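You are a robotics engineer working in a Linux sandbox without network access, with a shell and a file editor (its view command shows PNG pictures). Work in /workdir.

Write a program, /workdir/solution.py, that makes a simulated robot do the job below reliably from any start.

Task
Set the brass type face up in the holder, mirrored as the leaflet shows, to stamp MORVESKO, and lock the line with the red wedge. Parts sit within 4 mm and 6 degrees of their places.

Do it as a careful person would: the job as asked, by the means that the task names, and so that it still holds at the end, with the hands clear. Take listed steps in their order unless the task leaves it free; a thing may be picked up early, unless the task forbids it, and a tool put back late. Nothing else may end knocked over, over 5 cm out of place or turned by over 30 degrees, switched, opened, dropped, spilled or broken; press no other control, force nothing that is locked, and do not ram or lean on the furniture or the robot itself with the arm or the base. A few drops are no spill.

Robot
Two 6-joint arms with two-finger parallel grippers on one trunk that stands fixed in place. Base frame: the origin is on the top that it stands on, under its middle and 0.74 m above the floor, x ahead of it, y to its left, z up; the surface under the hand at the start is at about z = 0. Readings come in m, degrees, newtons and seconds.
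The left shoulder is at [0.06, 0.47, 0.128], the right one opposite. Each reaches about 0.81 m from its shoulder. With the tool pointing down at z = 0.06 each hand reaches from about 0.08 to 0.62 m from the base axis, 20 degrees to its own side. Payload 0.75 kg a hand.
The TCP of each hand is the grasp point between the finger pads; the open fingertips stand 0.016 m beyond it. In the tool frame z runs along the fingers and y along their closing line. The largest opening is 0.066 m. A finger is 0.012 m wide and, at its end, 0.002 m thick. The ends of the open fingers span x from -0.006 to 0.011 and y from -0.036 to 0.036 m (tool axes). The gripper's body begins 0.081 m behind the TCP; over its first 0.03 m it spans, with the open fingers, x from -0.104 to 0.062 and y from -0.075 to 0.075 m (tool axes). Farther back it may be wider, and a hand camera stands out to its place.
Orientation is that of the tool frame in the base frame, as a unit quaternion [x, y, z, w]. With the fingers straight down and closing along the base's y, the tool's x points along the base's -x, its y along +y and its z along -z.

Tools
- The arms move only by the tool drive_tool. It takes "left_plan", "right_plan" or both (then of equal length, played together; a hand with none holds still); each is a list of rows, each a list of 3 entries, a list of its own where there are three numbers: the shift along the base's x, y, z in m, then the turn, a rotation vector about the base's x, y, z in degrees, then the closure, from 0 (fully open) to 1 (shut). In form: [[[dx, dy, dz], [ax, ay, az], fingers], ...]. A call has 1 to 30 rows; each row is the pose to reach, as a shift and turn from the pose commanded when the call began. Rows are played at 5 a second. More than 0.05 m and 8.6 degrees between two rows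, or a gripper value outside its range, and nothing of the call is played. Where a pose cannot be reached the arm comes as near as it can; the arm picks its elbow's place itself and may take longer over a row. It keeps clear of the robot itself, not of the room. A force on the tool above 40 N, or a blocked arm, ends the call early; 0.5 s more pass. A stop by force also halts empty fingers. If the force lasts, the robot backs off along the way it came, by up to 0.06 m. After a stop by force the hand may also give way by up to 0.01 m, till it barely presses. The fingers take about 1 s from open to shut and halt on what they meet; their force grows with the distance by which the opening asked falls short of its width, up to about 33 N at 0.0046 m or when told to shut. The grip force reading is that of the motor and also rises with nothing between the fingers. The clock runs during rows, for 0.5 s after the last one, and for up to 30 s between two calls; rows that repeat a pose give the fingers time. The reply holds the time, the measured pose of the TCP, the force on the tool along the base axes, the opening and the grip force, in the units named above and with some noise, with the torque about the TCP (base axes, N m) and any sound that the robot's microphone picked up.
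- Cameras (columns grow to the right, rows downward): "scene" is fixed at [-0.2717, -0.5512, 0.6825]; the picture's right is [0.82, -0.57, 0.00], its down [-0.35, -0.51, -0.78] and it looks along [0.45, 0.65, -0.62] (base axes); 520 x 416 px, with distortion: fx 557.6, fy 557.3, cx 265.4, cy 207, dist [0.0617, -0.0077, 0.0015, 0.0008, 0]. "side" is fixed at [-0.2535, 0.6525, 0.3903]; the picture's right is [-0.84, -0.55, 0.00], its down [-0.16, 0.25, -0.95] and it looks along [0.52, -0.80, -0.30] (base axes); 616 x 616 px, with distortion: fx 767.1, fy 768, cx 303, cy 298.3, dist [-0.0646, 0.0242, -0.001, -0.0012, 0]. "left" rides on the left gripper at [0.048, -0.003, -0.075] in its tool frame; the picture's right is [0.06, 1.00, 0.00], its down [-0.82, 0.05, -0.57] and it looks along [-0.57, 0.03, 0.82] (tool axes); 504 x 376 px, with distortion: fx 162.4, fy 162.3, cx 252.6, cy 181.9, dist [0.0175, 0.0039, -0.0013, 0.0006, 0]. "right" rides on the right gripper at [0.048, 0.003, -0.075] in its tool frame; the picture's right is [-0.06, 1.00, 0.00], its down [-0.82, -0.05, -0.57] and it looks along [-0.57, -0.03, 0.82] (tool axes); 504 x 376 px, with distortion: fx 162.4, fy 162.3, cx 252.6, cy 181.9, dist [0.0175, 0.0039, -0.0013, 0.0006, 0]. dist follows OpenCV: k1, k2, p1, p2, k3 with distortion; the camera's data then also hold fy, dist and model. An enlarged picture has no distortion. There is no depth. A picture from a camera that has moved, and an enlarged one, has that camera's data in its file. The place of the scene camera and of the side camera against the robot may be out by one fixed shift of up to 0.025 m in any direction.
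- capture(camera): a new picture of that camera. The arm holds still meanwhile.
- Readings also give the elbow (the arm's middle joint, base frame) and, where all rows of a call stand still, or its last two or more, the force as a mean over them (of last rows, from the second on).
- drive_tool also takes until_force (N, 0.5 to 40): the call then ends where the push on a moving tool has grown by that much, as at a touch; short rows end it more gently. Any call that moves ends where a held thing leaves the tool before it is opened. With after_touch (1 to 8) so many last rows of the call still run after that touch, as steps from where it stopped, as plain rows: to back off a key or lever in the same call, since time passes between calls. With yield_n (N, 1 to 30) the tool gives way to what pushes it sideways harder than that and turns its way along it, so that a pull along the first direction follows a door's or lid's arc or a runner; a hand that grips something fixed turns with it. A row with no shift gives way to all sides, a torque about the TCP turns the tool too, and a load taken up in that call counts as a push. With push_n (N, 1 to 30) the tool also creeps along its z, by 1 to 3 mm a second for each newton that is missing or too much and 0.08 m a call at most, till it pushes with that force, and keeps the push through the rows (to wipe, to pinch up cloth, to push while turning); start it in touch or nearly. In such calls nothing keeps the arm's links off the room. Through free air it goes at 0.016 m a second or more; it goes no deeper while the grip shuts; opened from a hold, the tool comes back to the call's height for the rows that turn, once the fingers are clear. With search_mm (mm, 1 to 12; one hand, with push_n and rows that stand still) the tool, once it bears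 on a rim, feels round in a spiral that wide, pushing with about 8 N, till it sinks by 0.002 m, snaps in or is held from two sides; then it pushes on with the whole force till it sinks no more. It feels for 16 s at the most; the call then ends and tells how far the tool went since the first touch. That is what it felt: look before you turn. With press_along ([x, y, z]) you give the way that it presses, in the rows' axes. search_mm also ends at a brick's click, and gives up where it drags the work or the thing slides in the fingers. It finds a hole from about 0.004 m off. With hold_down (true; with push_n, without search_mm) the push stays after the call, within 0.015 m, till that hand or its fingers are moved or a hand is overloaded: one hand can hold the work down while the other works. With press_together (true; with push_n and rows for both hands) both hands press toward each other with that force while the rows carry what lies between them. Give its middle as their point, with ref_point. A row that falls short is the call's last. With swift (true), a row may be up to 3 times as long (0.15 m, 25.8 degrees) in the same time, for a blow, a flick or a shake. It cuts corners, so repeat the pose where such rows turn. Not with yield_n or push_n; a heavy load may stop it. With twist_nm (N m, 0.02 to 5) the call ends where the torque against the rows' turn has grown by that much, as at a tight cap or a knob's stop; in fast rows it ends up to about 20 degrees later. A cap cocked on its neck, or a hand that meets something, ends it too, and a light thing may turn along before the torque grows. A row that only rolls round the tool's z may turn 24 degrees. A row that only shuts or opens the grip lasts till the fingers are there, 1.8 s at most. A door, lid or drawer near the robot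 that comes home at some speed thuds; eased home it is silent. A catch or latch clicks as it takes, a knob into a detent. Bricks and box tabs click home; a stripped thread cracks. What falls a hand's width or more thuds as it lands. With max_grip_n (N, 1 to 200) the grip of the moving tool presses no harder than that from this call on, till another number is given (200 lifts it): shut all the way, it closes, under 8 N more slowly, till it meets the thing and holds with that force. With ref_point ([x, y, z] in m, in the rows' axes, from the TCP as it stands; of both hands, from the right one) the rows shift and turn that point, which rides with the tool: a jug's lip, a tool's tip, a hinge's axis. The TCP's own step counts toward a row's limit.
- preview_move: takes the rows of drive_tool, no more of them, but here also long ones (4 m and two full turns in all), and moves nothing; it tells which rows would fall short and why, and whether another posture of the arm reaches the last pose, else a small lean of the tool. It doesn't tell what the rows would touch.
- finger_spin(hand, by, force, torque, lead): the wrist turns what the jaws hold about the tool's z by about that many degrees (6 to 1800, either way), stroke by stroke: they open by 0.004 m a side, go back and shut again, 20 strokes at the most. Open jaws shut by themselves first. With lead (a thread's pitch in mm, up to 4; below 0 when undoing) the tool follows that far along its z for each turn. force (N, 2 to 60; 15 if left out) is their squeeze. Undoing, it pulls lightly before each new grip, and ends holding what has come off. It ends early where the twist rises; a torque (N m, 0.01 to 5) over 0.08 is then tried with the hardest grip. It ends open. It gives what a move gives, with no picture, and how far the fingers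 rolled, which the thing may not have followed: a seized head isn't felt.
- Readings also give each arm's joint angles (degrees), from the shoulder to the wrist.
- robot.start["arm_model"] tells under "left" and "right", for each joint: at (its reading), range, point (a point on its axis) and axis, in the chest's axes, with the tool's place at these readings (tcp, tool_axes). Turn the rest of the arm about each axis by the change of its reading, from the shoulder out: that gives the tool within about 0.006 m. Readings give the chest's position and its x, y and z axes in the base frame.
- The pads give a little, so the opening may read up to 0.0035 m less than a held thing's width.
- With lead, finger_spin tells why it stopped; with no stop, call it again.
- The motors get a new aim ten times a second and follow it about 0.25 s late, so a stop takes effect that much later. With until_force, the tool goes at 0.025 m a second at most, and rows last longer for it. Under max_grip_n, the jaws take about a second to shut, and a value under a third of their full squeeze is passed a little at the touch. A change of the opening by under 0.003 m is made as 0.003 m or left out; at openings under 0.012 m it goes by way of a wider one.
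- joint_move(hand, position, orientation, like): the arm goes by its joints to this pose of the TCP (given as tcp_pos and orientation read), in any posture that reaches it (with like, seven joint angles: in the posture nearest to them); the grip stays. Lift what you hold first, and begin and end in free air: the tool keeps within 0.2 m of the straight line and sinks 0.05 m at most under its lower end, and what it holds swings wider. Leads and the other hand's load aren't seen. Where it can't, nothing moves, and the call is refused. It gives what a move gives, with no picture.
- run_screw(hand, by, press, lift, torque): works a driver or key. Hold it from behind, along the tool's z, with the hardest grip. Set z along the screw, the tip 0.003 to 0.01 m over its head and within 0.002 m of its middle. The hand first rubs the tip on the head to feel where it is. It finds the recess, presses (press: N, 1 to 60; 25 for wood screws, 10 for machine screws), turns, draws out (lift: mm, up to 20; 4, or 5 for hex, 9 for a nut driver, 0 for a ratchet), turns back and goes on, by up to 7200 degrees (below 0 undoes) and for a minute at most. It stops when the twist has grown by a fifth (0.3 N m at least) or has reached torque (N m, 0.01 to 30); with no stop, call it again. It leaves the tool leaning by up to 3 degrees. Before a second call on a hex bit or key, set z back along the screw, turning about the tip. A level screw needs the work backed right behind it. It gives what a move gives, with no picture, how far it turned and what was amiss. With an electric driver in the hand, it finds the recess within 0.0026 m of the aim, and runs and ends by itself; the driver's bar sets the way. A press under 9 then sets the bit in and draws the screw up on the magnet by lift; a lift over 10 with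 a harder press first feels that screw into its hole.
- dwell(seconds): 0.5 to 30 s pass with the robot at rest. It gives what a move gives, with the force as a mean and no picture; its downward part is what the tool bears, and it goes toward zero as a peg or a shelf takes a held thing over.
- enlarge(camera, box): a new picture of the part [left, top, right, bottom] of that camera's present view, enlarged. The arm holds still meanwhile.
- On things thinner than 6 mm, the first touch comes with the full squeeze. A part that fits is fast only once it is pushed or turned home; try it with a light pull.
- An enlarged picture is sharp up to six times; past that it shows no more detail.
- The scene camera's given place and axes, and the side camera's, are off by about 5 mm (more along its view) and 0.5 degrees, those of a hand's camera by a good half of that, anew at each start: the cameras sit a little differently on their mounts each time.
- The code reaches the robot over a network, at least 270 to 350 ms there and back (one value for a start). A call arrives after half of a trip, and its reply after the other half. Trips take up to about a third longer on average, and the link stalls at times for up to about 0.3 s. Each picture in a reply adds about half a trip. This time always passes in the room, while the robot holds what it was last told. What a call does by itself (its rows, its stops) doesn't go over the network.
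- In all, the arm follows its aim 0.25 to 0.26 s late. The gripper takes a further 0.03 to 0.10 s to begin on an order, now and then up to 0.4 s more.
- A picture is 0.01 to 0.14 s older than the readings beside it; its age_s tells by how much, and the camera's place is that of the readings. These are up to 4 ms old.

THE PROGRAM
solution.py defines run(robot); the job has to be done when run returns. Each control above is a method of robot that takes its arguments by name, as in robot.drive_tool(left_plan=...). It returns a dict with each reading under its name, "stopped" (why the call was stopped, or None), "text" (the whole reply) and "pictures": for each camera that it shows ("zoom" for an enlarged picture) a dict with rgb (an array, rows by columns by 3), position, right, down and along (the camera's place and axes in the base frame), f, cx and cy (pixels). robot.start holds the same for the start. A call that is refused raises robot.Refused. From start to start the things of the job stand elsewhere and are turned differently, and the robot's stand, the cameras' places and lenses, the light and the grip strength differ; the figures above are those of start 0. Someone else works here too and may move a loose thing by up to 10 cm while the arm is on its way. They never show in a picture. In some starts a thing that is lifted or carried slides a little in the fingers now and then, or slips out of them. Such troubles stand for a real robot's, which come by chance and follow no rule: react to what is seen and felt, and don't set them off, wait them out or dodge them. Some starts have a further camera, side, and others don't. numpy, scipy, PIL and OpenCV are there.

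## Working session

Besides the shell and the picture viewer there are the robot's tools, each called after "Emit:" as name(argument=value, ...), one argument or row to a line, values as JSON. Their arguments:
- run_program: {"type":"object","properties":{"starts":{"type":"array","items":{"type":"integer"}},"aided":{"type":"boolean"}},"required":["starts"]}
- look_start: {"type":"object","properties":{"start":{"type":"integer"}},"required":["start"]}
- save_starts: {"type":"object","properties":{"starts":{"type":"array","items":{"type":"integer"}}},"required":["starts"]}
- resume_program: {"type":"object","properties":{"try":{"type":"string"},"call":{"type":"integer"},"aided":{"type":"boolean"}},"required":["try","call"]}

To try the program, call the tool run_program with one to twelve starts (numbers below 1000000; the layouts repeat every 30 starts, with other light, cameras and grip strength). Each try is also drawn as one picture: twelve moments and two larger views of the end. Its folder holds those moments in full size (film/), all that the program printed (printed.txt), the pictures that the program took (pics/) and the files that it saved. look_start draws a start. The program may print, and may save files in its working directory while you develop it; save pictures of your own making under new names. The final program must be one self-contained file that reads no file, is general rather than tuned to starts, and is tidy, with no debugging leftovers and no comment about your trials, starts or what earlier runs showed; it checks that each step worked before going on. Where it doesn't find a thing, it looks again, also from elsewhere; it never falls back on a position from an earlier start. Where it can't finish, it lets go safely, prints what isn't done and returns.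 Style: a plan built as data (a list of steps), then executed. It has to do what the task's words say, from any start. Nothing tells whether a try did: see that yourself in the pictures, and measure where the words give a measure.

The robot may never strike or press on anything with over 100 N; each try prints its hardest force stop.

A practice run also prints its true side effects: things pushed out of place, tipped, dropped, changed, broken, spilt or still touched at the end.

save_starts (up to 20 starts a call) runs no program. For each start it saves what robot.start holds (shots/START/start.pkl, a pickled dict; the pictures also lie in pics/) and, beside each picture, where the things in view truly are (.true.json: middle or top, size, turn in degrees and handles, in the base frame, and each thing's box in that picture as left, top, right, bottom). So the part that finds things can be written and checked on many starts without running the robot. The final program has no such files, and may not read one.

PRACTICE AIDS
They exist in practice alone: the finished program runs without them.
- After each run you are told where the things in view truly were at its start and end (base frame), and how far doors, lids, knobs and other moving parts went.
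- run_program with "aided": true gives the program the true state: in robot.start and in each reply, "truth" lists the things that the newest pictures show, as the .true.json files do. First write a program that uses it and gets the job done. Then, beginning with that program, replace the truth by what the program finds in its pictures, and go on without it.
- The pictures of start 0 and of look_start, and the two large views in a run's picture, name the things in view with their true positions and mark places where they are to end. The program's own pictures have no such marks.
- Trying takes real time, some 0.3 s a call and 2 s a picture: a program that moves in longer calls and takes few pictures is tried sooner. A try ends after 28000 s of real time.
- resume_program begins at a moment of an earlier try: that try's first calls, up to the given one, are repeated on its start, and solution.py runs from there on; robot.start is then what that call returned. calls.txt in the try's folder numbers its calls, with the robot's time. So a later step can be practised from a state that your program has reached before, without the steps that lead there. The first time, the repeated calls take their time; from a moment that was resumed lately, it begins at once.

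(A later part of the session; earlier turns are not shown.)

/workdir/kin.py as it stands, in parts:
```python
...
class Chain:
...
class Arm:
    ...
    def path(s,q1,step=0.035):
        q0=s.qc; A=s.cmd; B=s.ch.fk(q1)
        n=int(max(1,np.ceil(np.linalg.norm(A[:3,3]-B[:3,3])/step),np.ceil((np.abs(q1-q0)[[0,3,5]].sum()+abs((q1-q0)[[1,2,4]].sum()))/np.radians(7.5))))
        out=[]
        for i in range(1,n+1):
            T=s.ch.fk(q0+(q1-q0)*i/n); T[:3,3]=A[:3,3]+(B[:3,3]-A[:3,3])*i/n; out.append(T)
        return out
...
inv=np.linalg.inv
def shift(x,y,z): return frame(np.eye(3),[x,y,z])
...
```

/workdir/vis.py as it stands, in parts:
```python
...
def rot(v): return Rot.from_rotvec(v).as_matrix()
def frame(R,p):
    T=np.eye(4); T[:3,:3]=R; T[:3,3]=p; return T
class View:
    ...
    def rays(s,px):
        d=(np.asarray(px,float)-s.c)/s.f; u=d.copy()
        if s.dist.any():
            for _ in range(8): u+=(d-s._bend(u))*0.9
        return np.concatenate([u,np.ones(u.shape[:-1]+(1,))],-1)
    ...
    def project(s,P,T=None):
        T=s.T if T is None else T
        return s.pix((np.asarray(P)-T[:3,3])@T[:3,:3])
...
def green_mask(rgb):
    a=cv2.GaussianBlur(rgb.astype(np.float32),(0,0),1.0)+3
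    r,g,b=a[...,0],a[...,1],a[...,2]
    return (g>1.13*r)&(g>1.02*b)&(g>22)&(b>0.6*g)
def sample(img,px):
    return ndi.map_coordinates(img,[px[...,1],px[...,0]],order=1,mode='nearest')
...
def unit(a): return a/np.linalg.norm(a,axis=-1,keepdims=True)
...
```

```bash
cd /workdir; cut -c1-700 runs/006_start4/printed.txt | sed "s/'truth.*//" | grep -B1 -E "touch|stopped|!!" | cut -c1-600; grep surprise runs/006_start4/printed.txt | head -14; cat > tmp/ld.py <<'E'
import sys; sys.path.insert(0,'/workdir')
from vis import *
import pickle
np.set_printoptions(precision=2,suppress=True,linewidth=200)
def load(f):
    L=pickle.load(open(f,'rb')); V=[]; tag=None
    for j,(n,k,o) in enumerate(L):
        if n=='note' and k[0]=='view':
            v=View(list(L[j-1][2]['pictures'].values())[0]); v.T=k[2]; v.hand=k[1]; v.tag=tag; v.last=last; v.j=j; V.append(v)
        elif n=='note': tag=k
        elif 'left_tcp_pos' in o: last=o
    return L,V
def rect(v,c,yaw,half,res,z=None):
    n=int(2*half/res); g=(np.arange(n)-(n-1)/2)*res; X,Y=np.meshgrid(g,-g)
    R=rot([0,0,np.radians(yaw)]); P=np.stack([X,Y,0*X],-1)@R.T+c
    px=v.project(P).astype(np.float32)
    return cv2.remap(v.rgb,px[...,0],px[...,1],cv2.INTER_CUBIC)
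def tile(ims,n):
    ims=list(ims)
    while len(ims)%n: ims.append(ims[0]*0)
    return np.vstack([np.hstack(ims[i:i+n]) for i in range(0,len(ims),n)])[...,::-1]
E
cat > tmp/t8.py <<'E'
from ld import *
L,V=load('runs/006_start4/log.pkl')
ims=[];w=[];ho=[]
for v in V:
    if v.f[0]>300 and v.tag[0]=='thing':
        t=v.tag[1]
        if 'wedge' in t['name']: w.append(v.rgb)
        else: ims.append(rect(v,[t['centre'][0],t['centre'][1],0.035],t['yaw'],0.014,0.0001))
    if v.f[0]>500 and v.tag[0]=='holder': ho.append(v.rgb)
cv2.imwrite('tmp/a.png',tile(ims,6)); cv2.imwrite('tmp/b.png',tile(w+ho[:6],3))
E
python3 tmp/t8.py
```

```text
left surprise [-0.07  0.22 -0.01] [-0.02  0.01 -0.  ]
touch 0.036 [0.2978 0.0297 0.0459] [0.9, -1.9, 2.0]
left surprise [-0.13 -0.   -0.15] [-0.01  0.04  0.  ]
touch 0.031 [0.298  0.03   0.0416] [1.6, -1.6, 2.5]
left surprise [-0.12  0.01 -0.16] [-0.05 -0.02 -0.01]
touch 0.027 [0.2977 0.03   0.0381] [1.8, -2.3, 2.6]
left surprise [ 0.07 -0.16 -0.02] [0.06 0.04 0.03]
touch 0.022 [0.298  0.0291 0.0325] [-0.2, -1.4, 2.3]
left surprise [-0.12 -0.07 -0.09] [0.02 0.01 0.01]
touch 0.016 [0.2979 0.0294 0.0304] [0.0, -0.7, 13.5]
left surprise [ 0.01 -0.08  0.14] [ 0.   -0.01  0.01]
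touch 0.01 [0.2979 0.0295 0.0307] [-2.3, 3.1, 19.7]
--
right surprise [-0.03 -0.05 -0.21] [0.   0.01 0.02]
touch 0.036 [ 0.2984 -0.0859  0.0447] [0.2, -0.8, 1.9]
right surprise [0.01 0.02 0.18] [ 0.02 -0.    0.01]
touch 0.031 [ 0.2986 -0.0855  0.0411] [1.4, 0.9, 3.3]
right surprise [ 0.03 -0.16 -0.1 ] [ 0.03 -0.03  0.  ]
touch 0.027 [ 0.2985 -0.0854  0.0371] [0.6, 0.7, 2.3]
right surprise [-0.09  0.07 -0.  ] [ 0.06 -0.01  0.05]
touch 0.022 [ 0.2987 -0.0853  0.0321] [0.3, 1.0, 3.3]
right surprise [-0.02 -0.29  0.1 ] [0.05 0.05 0.02]
touch 0.016 [ 0.2987 -0.0852  0.0293] [-1.0, -2.7, 12.8]
right surprise [ 0.09 -0.04 -0.  ] [0.06 0.01 0.04]
touch 0.01 [ 0.2993 -0.0842  0.0293] [-1.8, -3.9, 19.9]
{'stopped': None, 'text': "right hand would fall short: row 1, 2, 3 (row 1: the arm would meet the robot's body; short by 0.013 m and 0.0 degrees; no clear posture reaches the last pose from here)", 'right hand would fall short': "row 1, 2, 3 (row 1: the arm would meet the robot's body; short by 0.013 m and 0.0 degrees; no clear posture reaches the last pose from here)", 
{'stopped': None, 'text': 'every row is in reach', 'every row is in reach': '', 
left surprise [-0.53  1.25  3.96] [-2.49  0.62  0.46]
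left surprise [ 0.5  -0.14  0.98] [-0.01  0.15 -0.  ]
left surprise [-3.33  1.31 -1.1 ] [ 0.47  0.22 -0.04]
left surprise [0.37 0.63 1.35] [-0.33 -0.06  0.11]
left surprise [ 0.89 -0.08 -0.78] [-0.09  0.33  0.13]
left surprise [-0.44 -1.03 -0.11] [-0.02 -0.09 -0.16]
left surprise [0.46 0.16 0.65] [-0.14  0.08 -0.02]
left surprise [-1.15 -0.86  0.38] [ 0.19 -0.22  0.16]
left surprise [-0.27  1.21 -0.06] [-0.26 -0.04 -0.02]
left surprise [ 0.17 -0.47  0.5 ] [-0.05  0.1  -0.02]
left surprise [-0.38  0.26  0.35] [-0.18 -0.05  0.06]
left surprise [-0.24 -0.38 -0.01] [0.03 0.09 0.03]
left surprise [-0.07  0.22 -0.01] [-0.02  0.01 -0.  ]
left surprise [-0.13 -0.   -0.15] [-0.01  0.04  0.  ]
```

View /workdir/tmp/a.png

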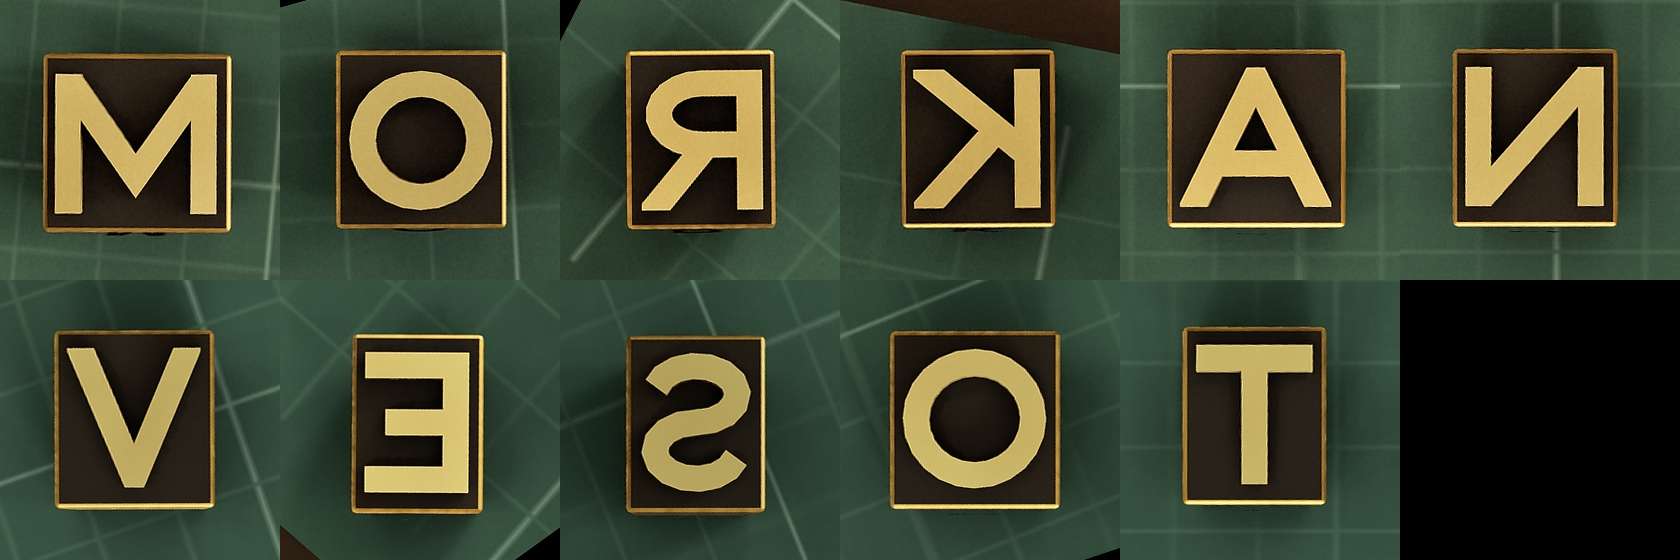

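View /workdir/tmp/b.png

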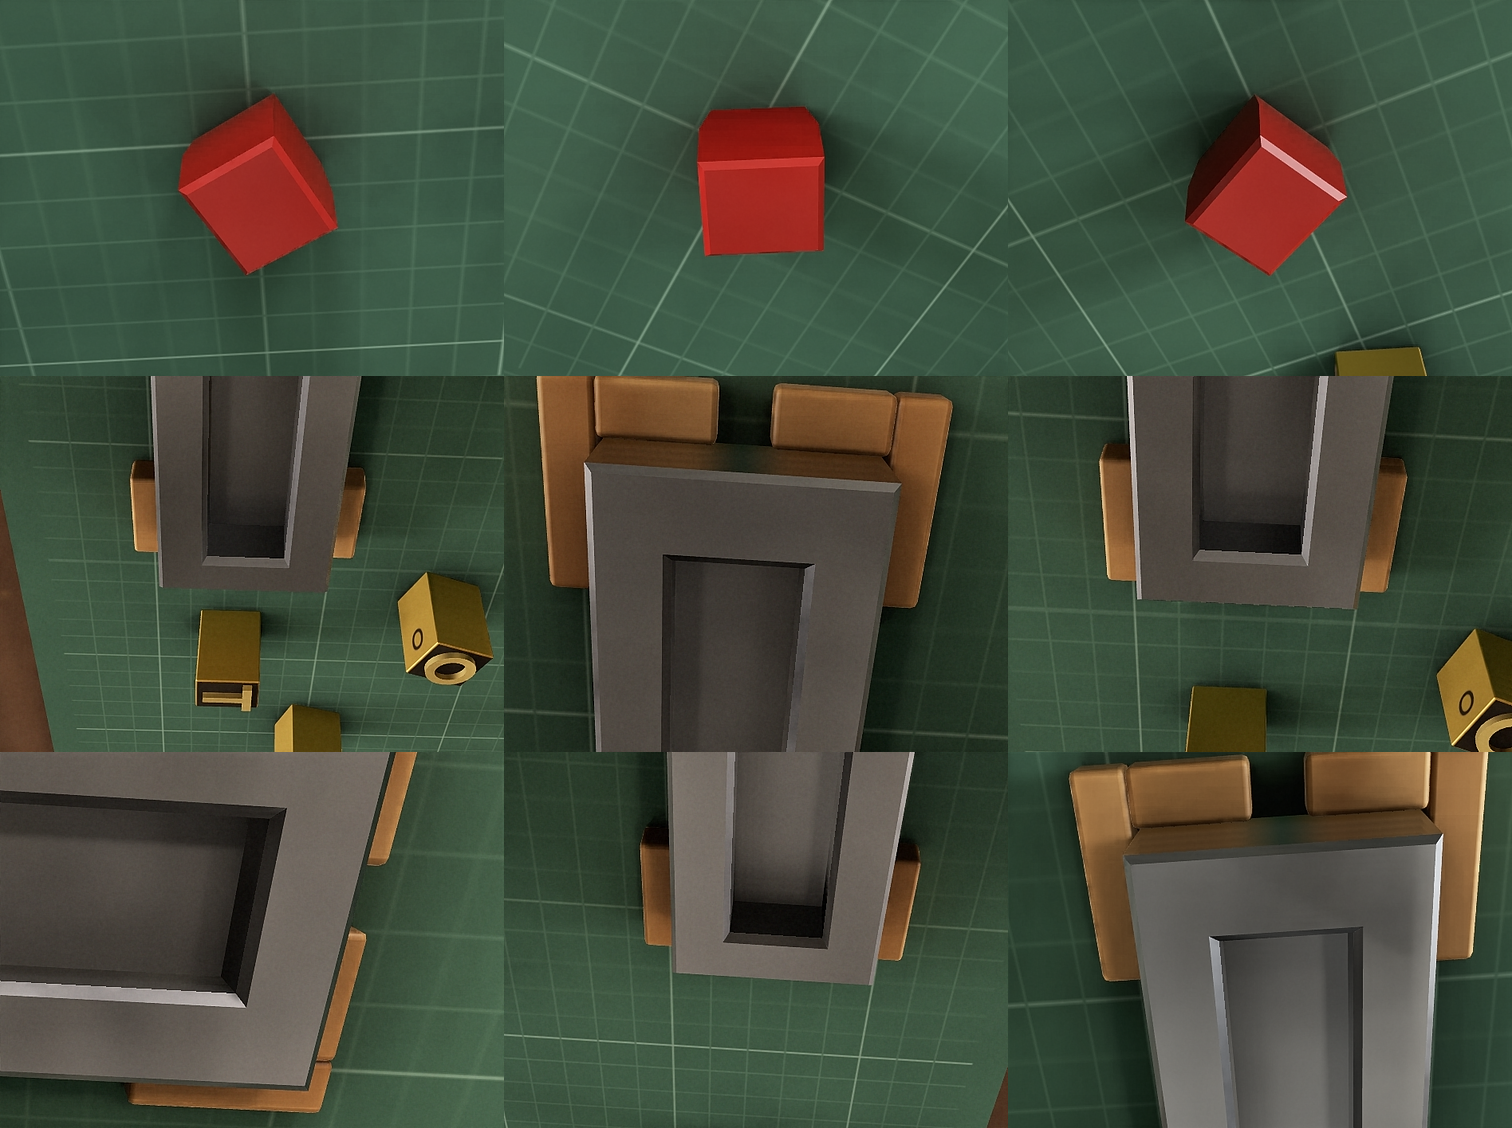

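```bash
cd /workdir; cat > tmp/t9.py <<'E'
from ld import *
from scipy.optimize import least_squares
L,V=load('runs/006_start4/log.pkl')
H=[v for v in V if v.f[0]>500 and v.tag[0]=='holder']
for i,v in enumerate(H): print(i,v.hand,v.T[:3,3]*1000)
ims=[]
for i in (1,3,5,2,4):
    v=H[i]; c=[0.224,-0.028+(0.075 if i in(1,3) else -0.075 if i in (2,5) else 0.075),0.036]
    im=rect(v,c,0,0.025,0.0001); im=(255*(im/255.)**0.6).astype(np.uint8)
    for k in range(-2,3):
        cv2.line(im,(250+k*100,0),(250+k*100,12),(255,255,0),1); cv2.line(im,(0,250+k*100),(12,250+k*100),(255,255,0),1)
    ims.append(im)
    g=cv2.GaussianBlur(im.astype(float).mean(2),(0,0),1)
    sg=1 if c[1]>-0.028 else -1
    def peaks(p):
        d=np.abs(np.gradient(p)); return [round((j-249.5)*0.1,1) for j in range(3,len(p)-3) if d[j]>0.9 and d[j]==d[j-3:j+4].max()]
    row=250+sg*120
    print(i,'x',peaks(g[row-20:row+20].mean(0)),'y',[-a+sg*75 for a in peaks(g[:,220:280].mean(1))])
cv2.imwrite('tmp/a.png',tile(ims[:3],3))
E
python3 tmp/t9.py
```

```text
0 left [219.07  80.18 156.74]
1 left [219.17  80.09 156.74]
2 left [219.99  -7.23 155.38]
3 left [205.26  16.7  145.95]
4 left [223.31 -77.12 155.16]
5 right [ 222.13 -136.16  155.98]
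6 right [ 222.23 -136.16  155.98]
7 right [221.52 -46.91 155.14]
8 right [205.91 -73.18 147.83]
9 right [224.48  19.93 155.21]
1 x [-24.1, -23.2, -22.2, -13.0, -11.7, -11.2, -7.5, 6.0, 6.7, 17.4, 18.2, 23.0, 24.1] y [98.7, 97.7, 97.0, 96.4, 95.7, 94.7, 93.7, 93.1, 92.6, 89.9, 86.7, 85.5, 75.8, 75.1]
3 x [-23.7, -17.6, -13.2, -12.1, -9.2, 4.2, 5.2, 6.2, 7.8, 17.1, 17.8, 18.9, 19.9, 20.7, 22.9, 23.2, 24.0] y [98.2, 90.6, 90.1, 88.4, 86.1, 85.5, 75.8, 74.0, 71.8, 68.4, 67.9]
5 x [-23.8, -23.0, -13.7, -12.2, -11.6, -8.3, 5.6, 6.2, 7.5, 16.8, 17.7, 22.6] y [-74.8, -75.6, -85.4, -86.6, -89.9, -93.4, -94.5, -95.7, -96.4, -97.1]
2 x [-24.7, -24.1, -23.2, -22.4, -13.1, -12.2, -11.8, -11.0, 5.9, 6.6, 8.0, 17.2, 18.1, 22.1, 23.1, 24.0] y [-65.8, -72.1, -74.8, -84.6, -87.7, -88.8, -96.0, -96.6]
4 x [-23.7, -22.9, -13.5, -12.1, -11.4, -10.2, -7.8, 3.2, 5.8, 6.2, 7.5, 16.9, 17.8, 19.2, 20.4, 21.6, 23.1, 24.0] y [92.6, 84.8, 74.9, 71.9, 68.9, 66.2, 63.4, 62.3, 61.3, 60.5]
```

View /workdir/tmp/a.png

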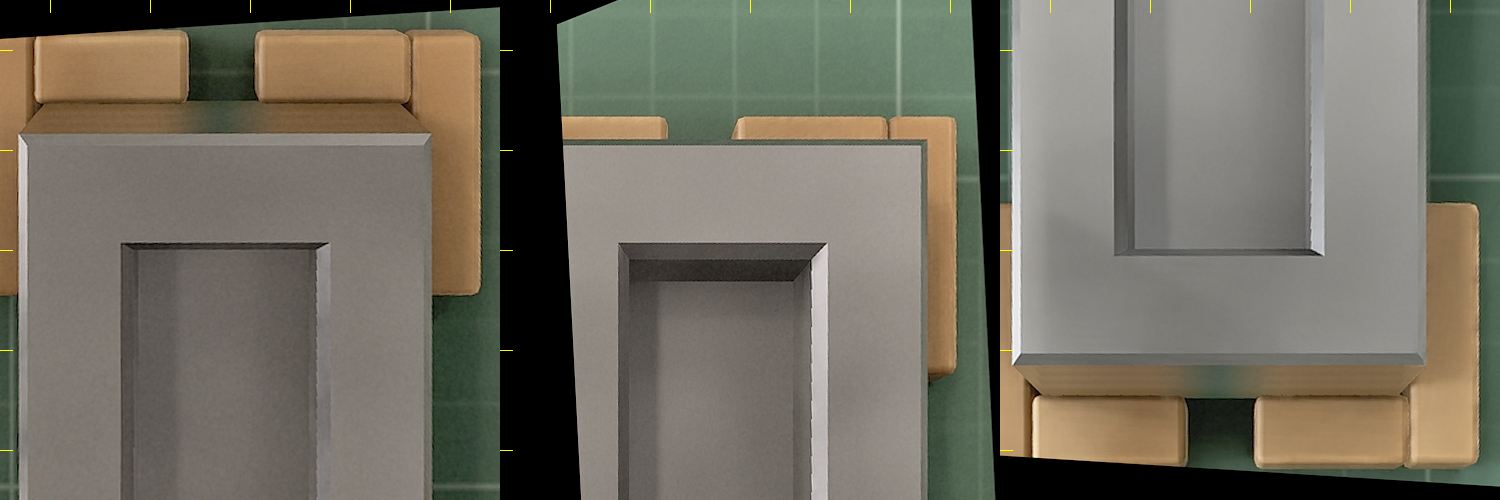

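```bash
cd /workdir; cat > tmp/t10.py <<'E'
from ld import *
from scipy.optimize import least_squares
L,V=load('runs/006_start4/log.pkl')
names=iter('MORKANVESOT'); G={}
for v in V:
    if v.f[0]>300 and v.tag[0]=='thing' and 'wedge' not in v.tag[1]['name']:
        t=v.tag[1]; nm=next(names); res=0.00004; c=np.array([t['centre'][0],t['centre'][1],0.0328]); yaw=t['yaw']
        for it in range(2):
            im=rect(v,c,yaw,0.013,res).astype(float); br=(im[...,0]-im[...,1]*0.8)
            m=(br>0).astype(np.uint8); m=cv2.morphologyEx(m,cv2.MORPH_OPEN,np.ones((3,3)))
            cs=max(cv2.findContours(m,cv2.RETR_EXTERNAL,cv2.CHAIN_APPROX_NONE)[0],key=cv2.contourArea)[:,0]
            p=(cs-(len(m)-1)/2)*[1,-1]*res
            def r(x):
                q=(p-x[:2])@rot([0,0,x[2]])[:2,:2]; return np.max(np.abs(q)-x[3:5],1)*1000
            f=least_squares(r,[0,0,0,t['size'][0]/2,0.009],loss='cauchy',f_scale=0.05).x
            c[:2]+=rot([0,0,np.radians(yaw)])[:2,:2]@f[:2]; yaw+=np.degrees(f[2])
        c[2]=0.035
        g=rect(v,c,yaw,0.013,res).astype(float)[...,1]; n=len(g); a=np.abs(np.arange(n)-(n-1)/2)*res
        inside=(a[:,None]<0.0079)&(a[None]<f[3]-0.0008)
        m=((g>0.5*(np.percentile(g[inside],85)+np.percentile(g[inside],15)))&inside).astype(np.uint8)
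        polys=[]
        for cs in cv2.findContours(m,cv2.RETR_CCOMP,cv2.CHAIN_APPROX_NONE)[0]:
            if cv2.contourArea(cs)<500: continue
            q=(cv2.approxPolyDP(cs,4.0,True)[:,0]-(n-1)/2)*[1,-1]*res
            polys.append(np.round(q*1e4).astype(int).ravel().tolist())
        print(nm,'size',(2*f[3:5]+res)*1000,'dyaw %.2f'%(yaw-t['yaw']),(c-t['centre'])[:2]*1000,polys)
# wedge
W=[v for v in V if v.f[0]>300 and v.tag[0]=='thing' and 'wedge' in v.tag[1]['name']]
ang=np.arange(72)*np.pi/36; D=np.stack([np.cos(ang),np.sin(ang)],1)
S=[]
for v in W:
    a=v.rgb.astype(float); m=(a[...,0]>a[...,1]*1.25+3); lab,n=ndi.label(m); m=lab==np.argmax(np.bincount(lab.ravel())[1:])+1
    y,x=np.nonzero(m); S.append((np.stack([x,y],1)@D.T).max(0)+0.4)
def pts(x):
    a,b,h,ch,zk,a1,a2,b1=x[3:]*0.001
    P=[(sx*(a-ch),sy*(b-ch),h) for sx in(1,-1) for sy in(1,-1)]+[(sx*a,sy*b,z) for sx in(1,-1) for sy in(1,-1) for z in (h-ch,zk)]+[(xx,sy*b1,0) for xx in(a1,-a2) for sy in(1,-1)]
    return np.array(P)@rot([0,0,x[2]]).T+[x[0]/1000,x[1]/1000,0.012]
f=least_squares(lambda x:np.concatenate([(v.project(pts(x))@D.T).max(0)-s for v,s in zip(W,S)]),[248,-287,np.radians(-151),10,9,20.5,1,8,8,8,8.9])
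print(f.x,np.degrees(f.x[2]),f.fun.std())
E
python3 tmp/t10.py
```

```text
M size [19.43 18.46] dyaw -0.17 [0.37 0.45] [[-80, 70, -80, -70, -55, -70, -53, -67, -55, 23, 0, -54, 55, 24, 55, -70, 80, -70, 81, 70, 55, 70, 0, -10, -54, 70]]
O size [17.97 18.36] dyaw 0.13 [-0.27  0.09] [[0, 70, -21, 68, -38, 61, -52, 50, -67, 28, -71, 18, -74, 1, -71, -18, -64, -36, -52, -50, -36, -61, -20, -67, -2, -70, 22, -65, 34, -60, 48, -50, 61, -34, 68, -18, 70, -1, 67, 20, 60, 36, 51, 48, 32, 62, 17, 68], [-2, 44, 20, 39, 31, 31, 39, 20, 44, 5, 42, -11, 31, -30, 16, -40, 1, -43, -20, -40, -34, -30, -41, -20, -47, 0, -45, 13, -33, 32, -16, 42], [79, 79, 79, -79, 82, -79, 82, 79]]
R size [15.39 18.47] dyaw 0.47 [-0.11  0.18] [[60, 70, -13, 69, -28, 64, -43, 55, -50, 46, -56, 34, -56, 19, -50, 7, -40, -4, -20, -14, -60, -62, -61, -70, -32, -70, 10, -18, 35, -18, 35, -69, 60, -69], [-30, 28, -24, 36, -10, 43, 34, 44, 35, 9, 1, 8, -14, 11, -27, 19]]
K size [15.91 18.36] dyaw 0.32 [0.05 0.33] [[-63, 69, -62, 60, 2, 8, -63, -62, -63, -69, -34, -69, 21, -9, 38, -22, 38, -69, 63, -69, 63, 69, 38, 69, 37, 12, -33, 70]]
A size [18.44 18.41] dyaw -0.03 [0.3  0.44] [[-9, 69, -75, -64, -76, -70, -48, -70, -33, -40, 33, -39, 49, -70, 75, -70, 75, -64, 10, 69], [0, 30, 21, -14, -21, -13]]
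N size [17.09 18.36] dyaw 0.01 [0.35 0.55] [[-69, 69, -69, -69, -43, -70, 43, 29, 43, -69, 69, -69, 69, 69, 44, 70, -43, -29, -43, 69]]
V size [16.57 18.44] dyaw 0.18 [0.38 0.51] [[-66, 70, -10, -68, 10, -69, 67, 70, 40, 70, 0, -25, -39, 69]]
E size [13.64 18.48] dyaw -0.39 [ 0.4  -0.07] [[-52, 70, -51, 44, 26, 44, 26, 13, -32, 12, -31, -13, 26, -13, 26, -44, -52, -44, -52, -70, 52, -70, 52, 70]]
S size [14.4  18.45] dyaw 0.01 [0.48 0.17] [[-5, 70, -25, 66, -42, 56, -50, 44, -30, 28, -24, 36, -15, 42, -4, 44, 10, 44, 26, 35, 27, 26, 22, 20, 12, 16, -20, 11, -38, 2, -51, -12, -55, -30, -48, -47, -34, -60, -16, -67, 4, -68, 23, -65, 40, -56, 50, -42, 30, -27, 24, -35, 14, -40, -10, -42, -26, -33, -27, -24, -22, -18, -14, -14, 20, -9, 38, -1, 50, 13, 54, 32, 48, 49, 34, 62, 16, 69]]
O size [17.56 18.35] dyaw -0.01 [0.35 0.46] [[1, 70, -18, 67, -32, 62, -51, 49, -62, 36, -69, 20, -72, 1, -69, -19, -62, -36, -52, -48, -36, -61, -18, -68, -4, -70, 20, -67, 36, -60, 50, -50, 62, -35, 69, -19, 72, -3, 69, 19, 62, 35, 52, 48, 35, 61, 18, 68], [-2, 42, 21, 38, 33, 30, 40, 20, 46, 1, 41, -19, 31, -32, 18, -40, 0, -44, -17, -40, -32, -31, -40, -20, -45, -2, -44, 10, -34, 27, -22, 37]]
T size [14.87 18.35] dyaw -0.00 [0.56 0.56] [[-58, 70, -57, 42, -13, 43, -13, -70, 13, -70, 13, 42, 58, 42, 58, 69]]
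[ 248.16 -286.57   -2.64   10.01    9.09   23.84    3.95    8.1     8.11    8.35    8.04] -151.18428745611735 0.8847645113996923
```

```bash
cd /workdir; cat > tmp/t11.py <<'E'
from ld import *
from kin import *
def corners(v,X,w):
    out={}
    for sg in (-1,1):
        T=frame(X[:3,:3],X[:3,3])
        g=cv2.GaussianBlur(v.rgb.astype(np.float32),(0,0),0.7); I=g[...,1]
        tip=v.project(np.array([0.003,sg*w/2,0.016]),T); x0,y0=tip.astype(int)
        win=I[max(y0-70,0):y0+110,max(x0-90,0):x0+90]; th=0.5*(np.percentile(win,10)+np.percentile(win,80))
        m=(I<th).astype(np.uint8); m=cv2.morphologyEx(m,cv2.MORPH_OPEN,np.ones((3,3)))
        lab=ndi.label(m)[0]; px=v.project(np.array([0.003,sg*(w/2+0.006),0.002]),T).astype(int)
        m=(lab==lab[px[1],px[0]]).astype(np.uint8)
        cs=max(cv2.findContours(m,cv2.RETR_EXTERNAL,cv2.CHAIN_APPROX_NONE)[0],key=len)
        q=cv2.approxPolyDP(cs,1.2,True)[:,0].astype(float); q=q[(q[:,0]>2)&(q[:,0]<501)&(q[:,1]<373)]
        top=np.argmin(np.linalg.norm(q-(tip-[0,30]),axis=1)); q=q[np.linalg.norm(q-tip,axis=1)<70]
        A=q[np.argmin(q[:,1]+sg*q[:,0]*1.0)]; B=q[np.argmin(sg*q[:,0]-0.1*q[:,1])]
        out[sg]=(A,B)
    return out
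for f in ('005_start2','005_start3','005_start5','005_start14','006_start4'):
    L=pickle.load(open(f'runs/{f}/log.pkl','rb'))
    for j,(n,k,o) in enumerate(L):
        if 'left_tcp_pos' in o: last=o
        if n=='note' and k[0]=='fing' and k[2]<0.9:
            h=k[1]; v=View(L[j+1][2]['pictures']['zoom']); ch=Chain(L[0][2],h); X=inv(ch.T0)@View(L[0][2]['pictures'][h]).read; w=last[h+'_gripper_width']
            try: c=corners(v,X,w)
            except Exception as e: print('x'); continue
            P=[]
            for i in (0,1):
                a,b=(v.rays(c[s][i])@X[:3,:3].T for s in (-1,1))
                t=np.linalg.lstsq(np.stack([-a,b],1),[0,w,0],rcond=None)[0]; P.append((X[:3,3]+(a*t[0]+b*t[1])/2)*1000)
            print(f,h,w,P[0],P[1],P[0]-P[1])
    print(np.round(X,4))
E
python3 tmp/t11.py | grep -v '^ *\['; python3 tmp/t11.py | tail -4
```

```text
005_start2 left 0.066 [-0.73 -4.26 34.7 ] [-10.81  -3.98  33.7 ] [10.08 -0.28  1.  ]
005_start2 left 0.03 [ 7.49  0.83 18.45] [-2.68  0.87 18.12] [10.16 -0.04  0.33]
x
005_start2 right 0.03 [ 8.25 -1.92 15.6 ] [-2.15 -1.91 15.45] [10.4  -0.01  0.15]
005_start3 left 0.0659 [-2.7  -4.57 33.51] [-9.34 -3.88 34.89] [ 6.63 -0.69 -1.39]
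005_start3 left 0.0299 [ 8.58  1.35 16.42] [-2.09  1.43 17.22] [10.67 -0.08 -0.8 ]
005_start3 right 0.0659 [11.51 -1.1  13.84] [ 1.5  -1.13 13.29] [10.01  0.03  0.55]
005_start3 right 0.0299 [10.12 -0.11 20.17] [ 4.83 -0.11 14.89] [ 5.29 -0.01  5.28]
005_start5 left 0.0661 [ 8.28 -2.62 15.43] [-5.32 -3.34 15.  ] [13.6   0.73  0.42]
005_start5 left 0.0301 [14.23 -2.31 10.  ] [-1.89 -2.49 15.79] [16.12  0.18 -5.79]
005_start5 right 0.0661 [ 9.71  3.36 15.34] [-0.49  3.25 15.11] [10.2   0.11  0.24]
005_start5 right 0.0301 [ 9.96  3.42 14.79] [-0.61  3.29 15.74] [10.57  0.13 -0.95]
005_start14 left 0.066 [ 7.76 -3.18 19.06] [-2.44 -3.14 18.76] [10.21 -0.04  0.3 ]
005_start14 left 0.03 [ 7.93 -3.14 18.72] [-3.56 -3.31 20.09] [11.49  0.18 -1.37]
x
005_start14 right 0.03 [ 6.26 -0.39 14.27] [-8.83 -1.96 19.23] [15.1   1.57 -4.97]
006_start4 left 0.066 [ 8.12 -4.55 27.54] [-3.75 -4.7  27.1 ] [11.87  0.15  0.45]
006_start4 right 0.066 [ 5.07 -1.07 17.03] [-4.96 -1.13 16.8 ] [10.03  0.06  0.23]
[[-0.06 -0.82 -0.57  0.05]
 [ 1.   -0.05 -0.04  0.  ]
 [ 0.   -0.58  0.82 -0.07]
 [ 0.    0.    0.    1.  ]]
```

```bash
cd /workdir; cat >> vis.py <<'E'
def outline(segs,step):
    """Points and directions along line segments."""
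    P,D=[],[]
    for a,b in segs:
        a,b=np.asarray(a,float),np.asarray(b,float); n=max(1,int(np.linalg.norm(b-a)/step))
        P+=[a+(b-a)*(i+.5)/n for i in range(n)]; D+=[unit(b-a)]*n
    return np.array(P),np.array(D)
def normals(v,P,D,T=None):
    px=v.project(P,T); t=unit(v.project(P+D*1e-4,T)-px)
    return px,np.stack([t[:,1],-t[:,0]],1)
def edge_offsets(img,px,n,reach):
    """Offset along n of the steepest rise of img near each point, and that rise."""
    s=np.arange(-reach-1,reach+1.01,0.5)
    prof=sample(img,px[:,None]+n[:,None]*s[:,None]); g=prof[:,2:]-prof[:,:-2]; s=s[1:-1]
    k=np.clip(np.argmax(g*np.exp(-0.5*(s/reach)**2),1),1,len(s)-2); i=np.arange(len(px))
    a,b,c=g[i,k-1],g[i,k],g[i,k+1]
    return s[k]+0.5*np.clip(0.5*(a-c)/np.minimum(a-2*b+c,-1e-9),-1,1),b
E
cat > tmp/t12.py <<'E'
from ld import *
from kin import *
data=[]
for f in ('005_start2','005_start3','005_start5','005_start14','006_start4'):
    L=pickle.load(open(f'runs/{f}/log.pkl','rb'))
    for j,(n,k,o) in enumerate(L):
        if 'left_tcp_pos' in o: last=o
        if n=='note' and k[0]=='fing' and k[2]<0.9:
            h=k[1]; v=View(L[j+1][2]['pictures']['zoom']); ch=Chain(L[0][2],h); X=shift(-0.003,0,-0.016)@inv(ch.T0)@View(L[0][2]['pictures'][h]).read
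            I=cv2.GaussianBlur(v.rgb[...,1].astype(np.float32),(0,0),1.0); mat=np.median(I[green_mask(v.rgb)]); I=np.minimum(I/mat,0.8)
            data.append(dict(key=(f,h),v=v,X=X,w=last[h+'_gripper_width'],I=I))
keys=sorted({d['key'] for d in data})
def model(sh,w):
    half,dz,bx,by,ox,oy,fl=sh*1e-3; P=[];D=[]
    for sg in(-1,1):
        A=np.array([half,sg*w/2,dz]);B=np.array([-half,sg*w/2,-dz]); C=B+[bx,sg*by,-0.016]; A2=A+[0,sg*fl,0]; O=A2+[ox,sg*oy,-0.016]
        for a,b,n in ((O,A2,16),(A,B,10),(B,C,14)):
            if sg<0: a,b=b,a
            for u in np.linspace(.12,.88,n): P.append(a+(b-a)*u); D.append(unit(a-b))
    return np.array(P),np.array(D)
sh=np.array([5.1,0,-3.4,0,3.4,10,1.0]); t={k:np.zeros(3) for k in keys}
for k in keys:
    d=[d for d in data if d['key']==k][0]; P,D=model(sh,d['w']); px,n=normals(d['v'],P,D,d['X'])
    g=np.arange(-7,7.1,1)*1e-3; G=np.stack(np.meshgrid(g,g,g),-1).reshape(-1,3)
    px=d['v'].project(P[None]-G[:,None],d['X']); sc=(sample(d['I'],px+4*n)-sample(d['I'],px-4*n)).mean(1); t[k]=G[np.argmax(sc)]; print(k,t[k]*1000,sc.max())
for reach in (12,8,5,3,2):
    obs=[]
    for d in data:
        P,D=model(sh,d['w']); px,n=normals(d['v'],P-t[d['key']],D,d['X']); o,s=edge_offsets(d['I'],px,n,reach)
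        ok=(s>0.04)&(px[:,0]>5)&(px[:,0]<498); obs.append((px+n*o[:,None],n,ok))
    def res(x):
        out=[]
        for d,(q,n,ok) in zip(data,obs):
            i=keys.index(d['key']); P,_=model(x[:7],d['w']); out.append(((d['v'].project(P-x[7+3*i:10+3*i]*1e-3,d['X'])-q)*n).sum(1)[ok])
        return np.concatenate(out+[(x[:7]-sh)*0.01])
    f=least_squares(res,np.concatenate([sh]+[t[k]*1e3 for k in keys]),loss='cauchy',f_scale=0.5); sh=f.x[:7]
    for i,k in enumerate(keys): t[k]=f.x[7+3*i:10+3*i]*1e-3
    print(sh,np.median(np.abs(f.fun)),len(f.fun))
for k in keys: print(k,t[k]*1000)
print(np.mean(list(t.values()),0)*1000)
E
python3 tmp/t12.py
```

```text
('005_start14', 'left') [ 0.  3. -2.] 0.44857854
('005_start14', 'right') [2. 1. 1.] 0.45883885
('005_start2', 'left') [ 1. -1. -3.] 0.45773536
('005_start2', 'right') [0. 2. 0.] 0.44523436
('005_start3', 'left') [ 0. -1. -1.] 0.44488683
('005_start3', 'right') [-4.  1.  3.] 0.53670776
('005_start5', 'left') [0. 3. 0.] 0.4184181
('005_start5', 'right') [-2. -3.  1.] 0.49140453
('006_start4', 'left') [-3.  1. -1.] 0.44712806
('006_start4', 'right') [3. 1. 0.] 0.49605808
[ 4.77 -0.1  -5.33  1.33  2.77  7.23  3.5 ] 0.24316170569909992 1312
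[ 4.88 -0.09 -5.44  1.47  2.56  8.45  2.52] 0.2401324777378661 1288
[ 4.88 -0.09 -5.45  1.47  2.61  8.45  2.43] 0.2687075293482778 1292
[ 4.87 -0.1  -5.45  1.47  2.72  8.12  2.51] 0.27107479725706113 1287
[ 4.88 -0.1  -5.45  1.47  2.64  8.33  2.46] 0.2772583161729047 1286
('005_start14', 'left') [ 0.55  3.18 -3.44]
('005_start14', 'right') [2.22 0.72 1.28]
('005_start2', 'left') [ 0.75 -0.79 -2.99]
('005_start2', 'right') [ 0.08  1.88 -0.16]
('005_start3', 'left') [-0.12 -1.43 -1.59]
('005_start3', 'right') [-3.46  1.07  2.01]
('005_start5', 'left') [-0.07  2.53  0.15]
('005_start5', 'right') [-1.52 -3.27  0.29]
('006_start4', 'left') [-3.26  1.36 -2.35]
('006_start4', 'right') [ 2.86  1.09 -1.16]
[-0.2   0.63 -0.8 ]
```

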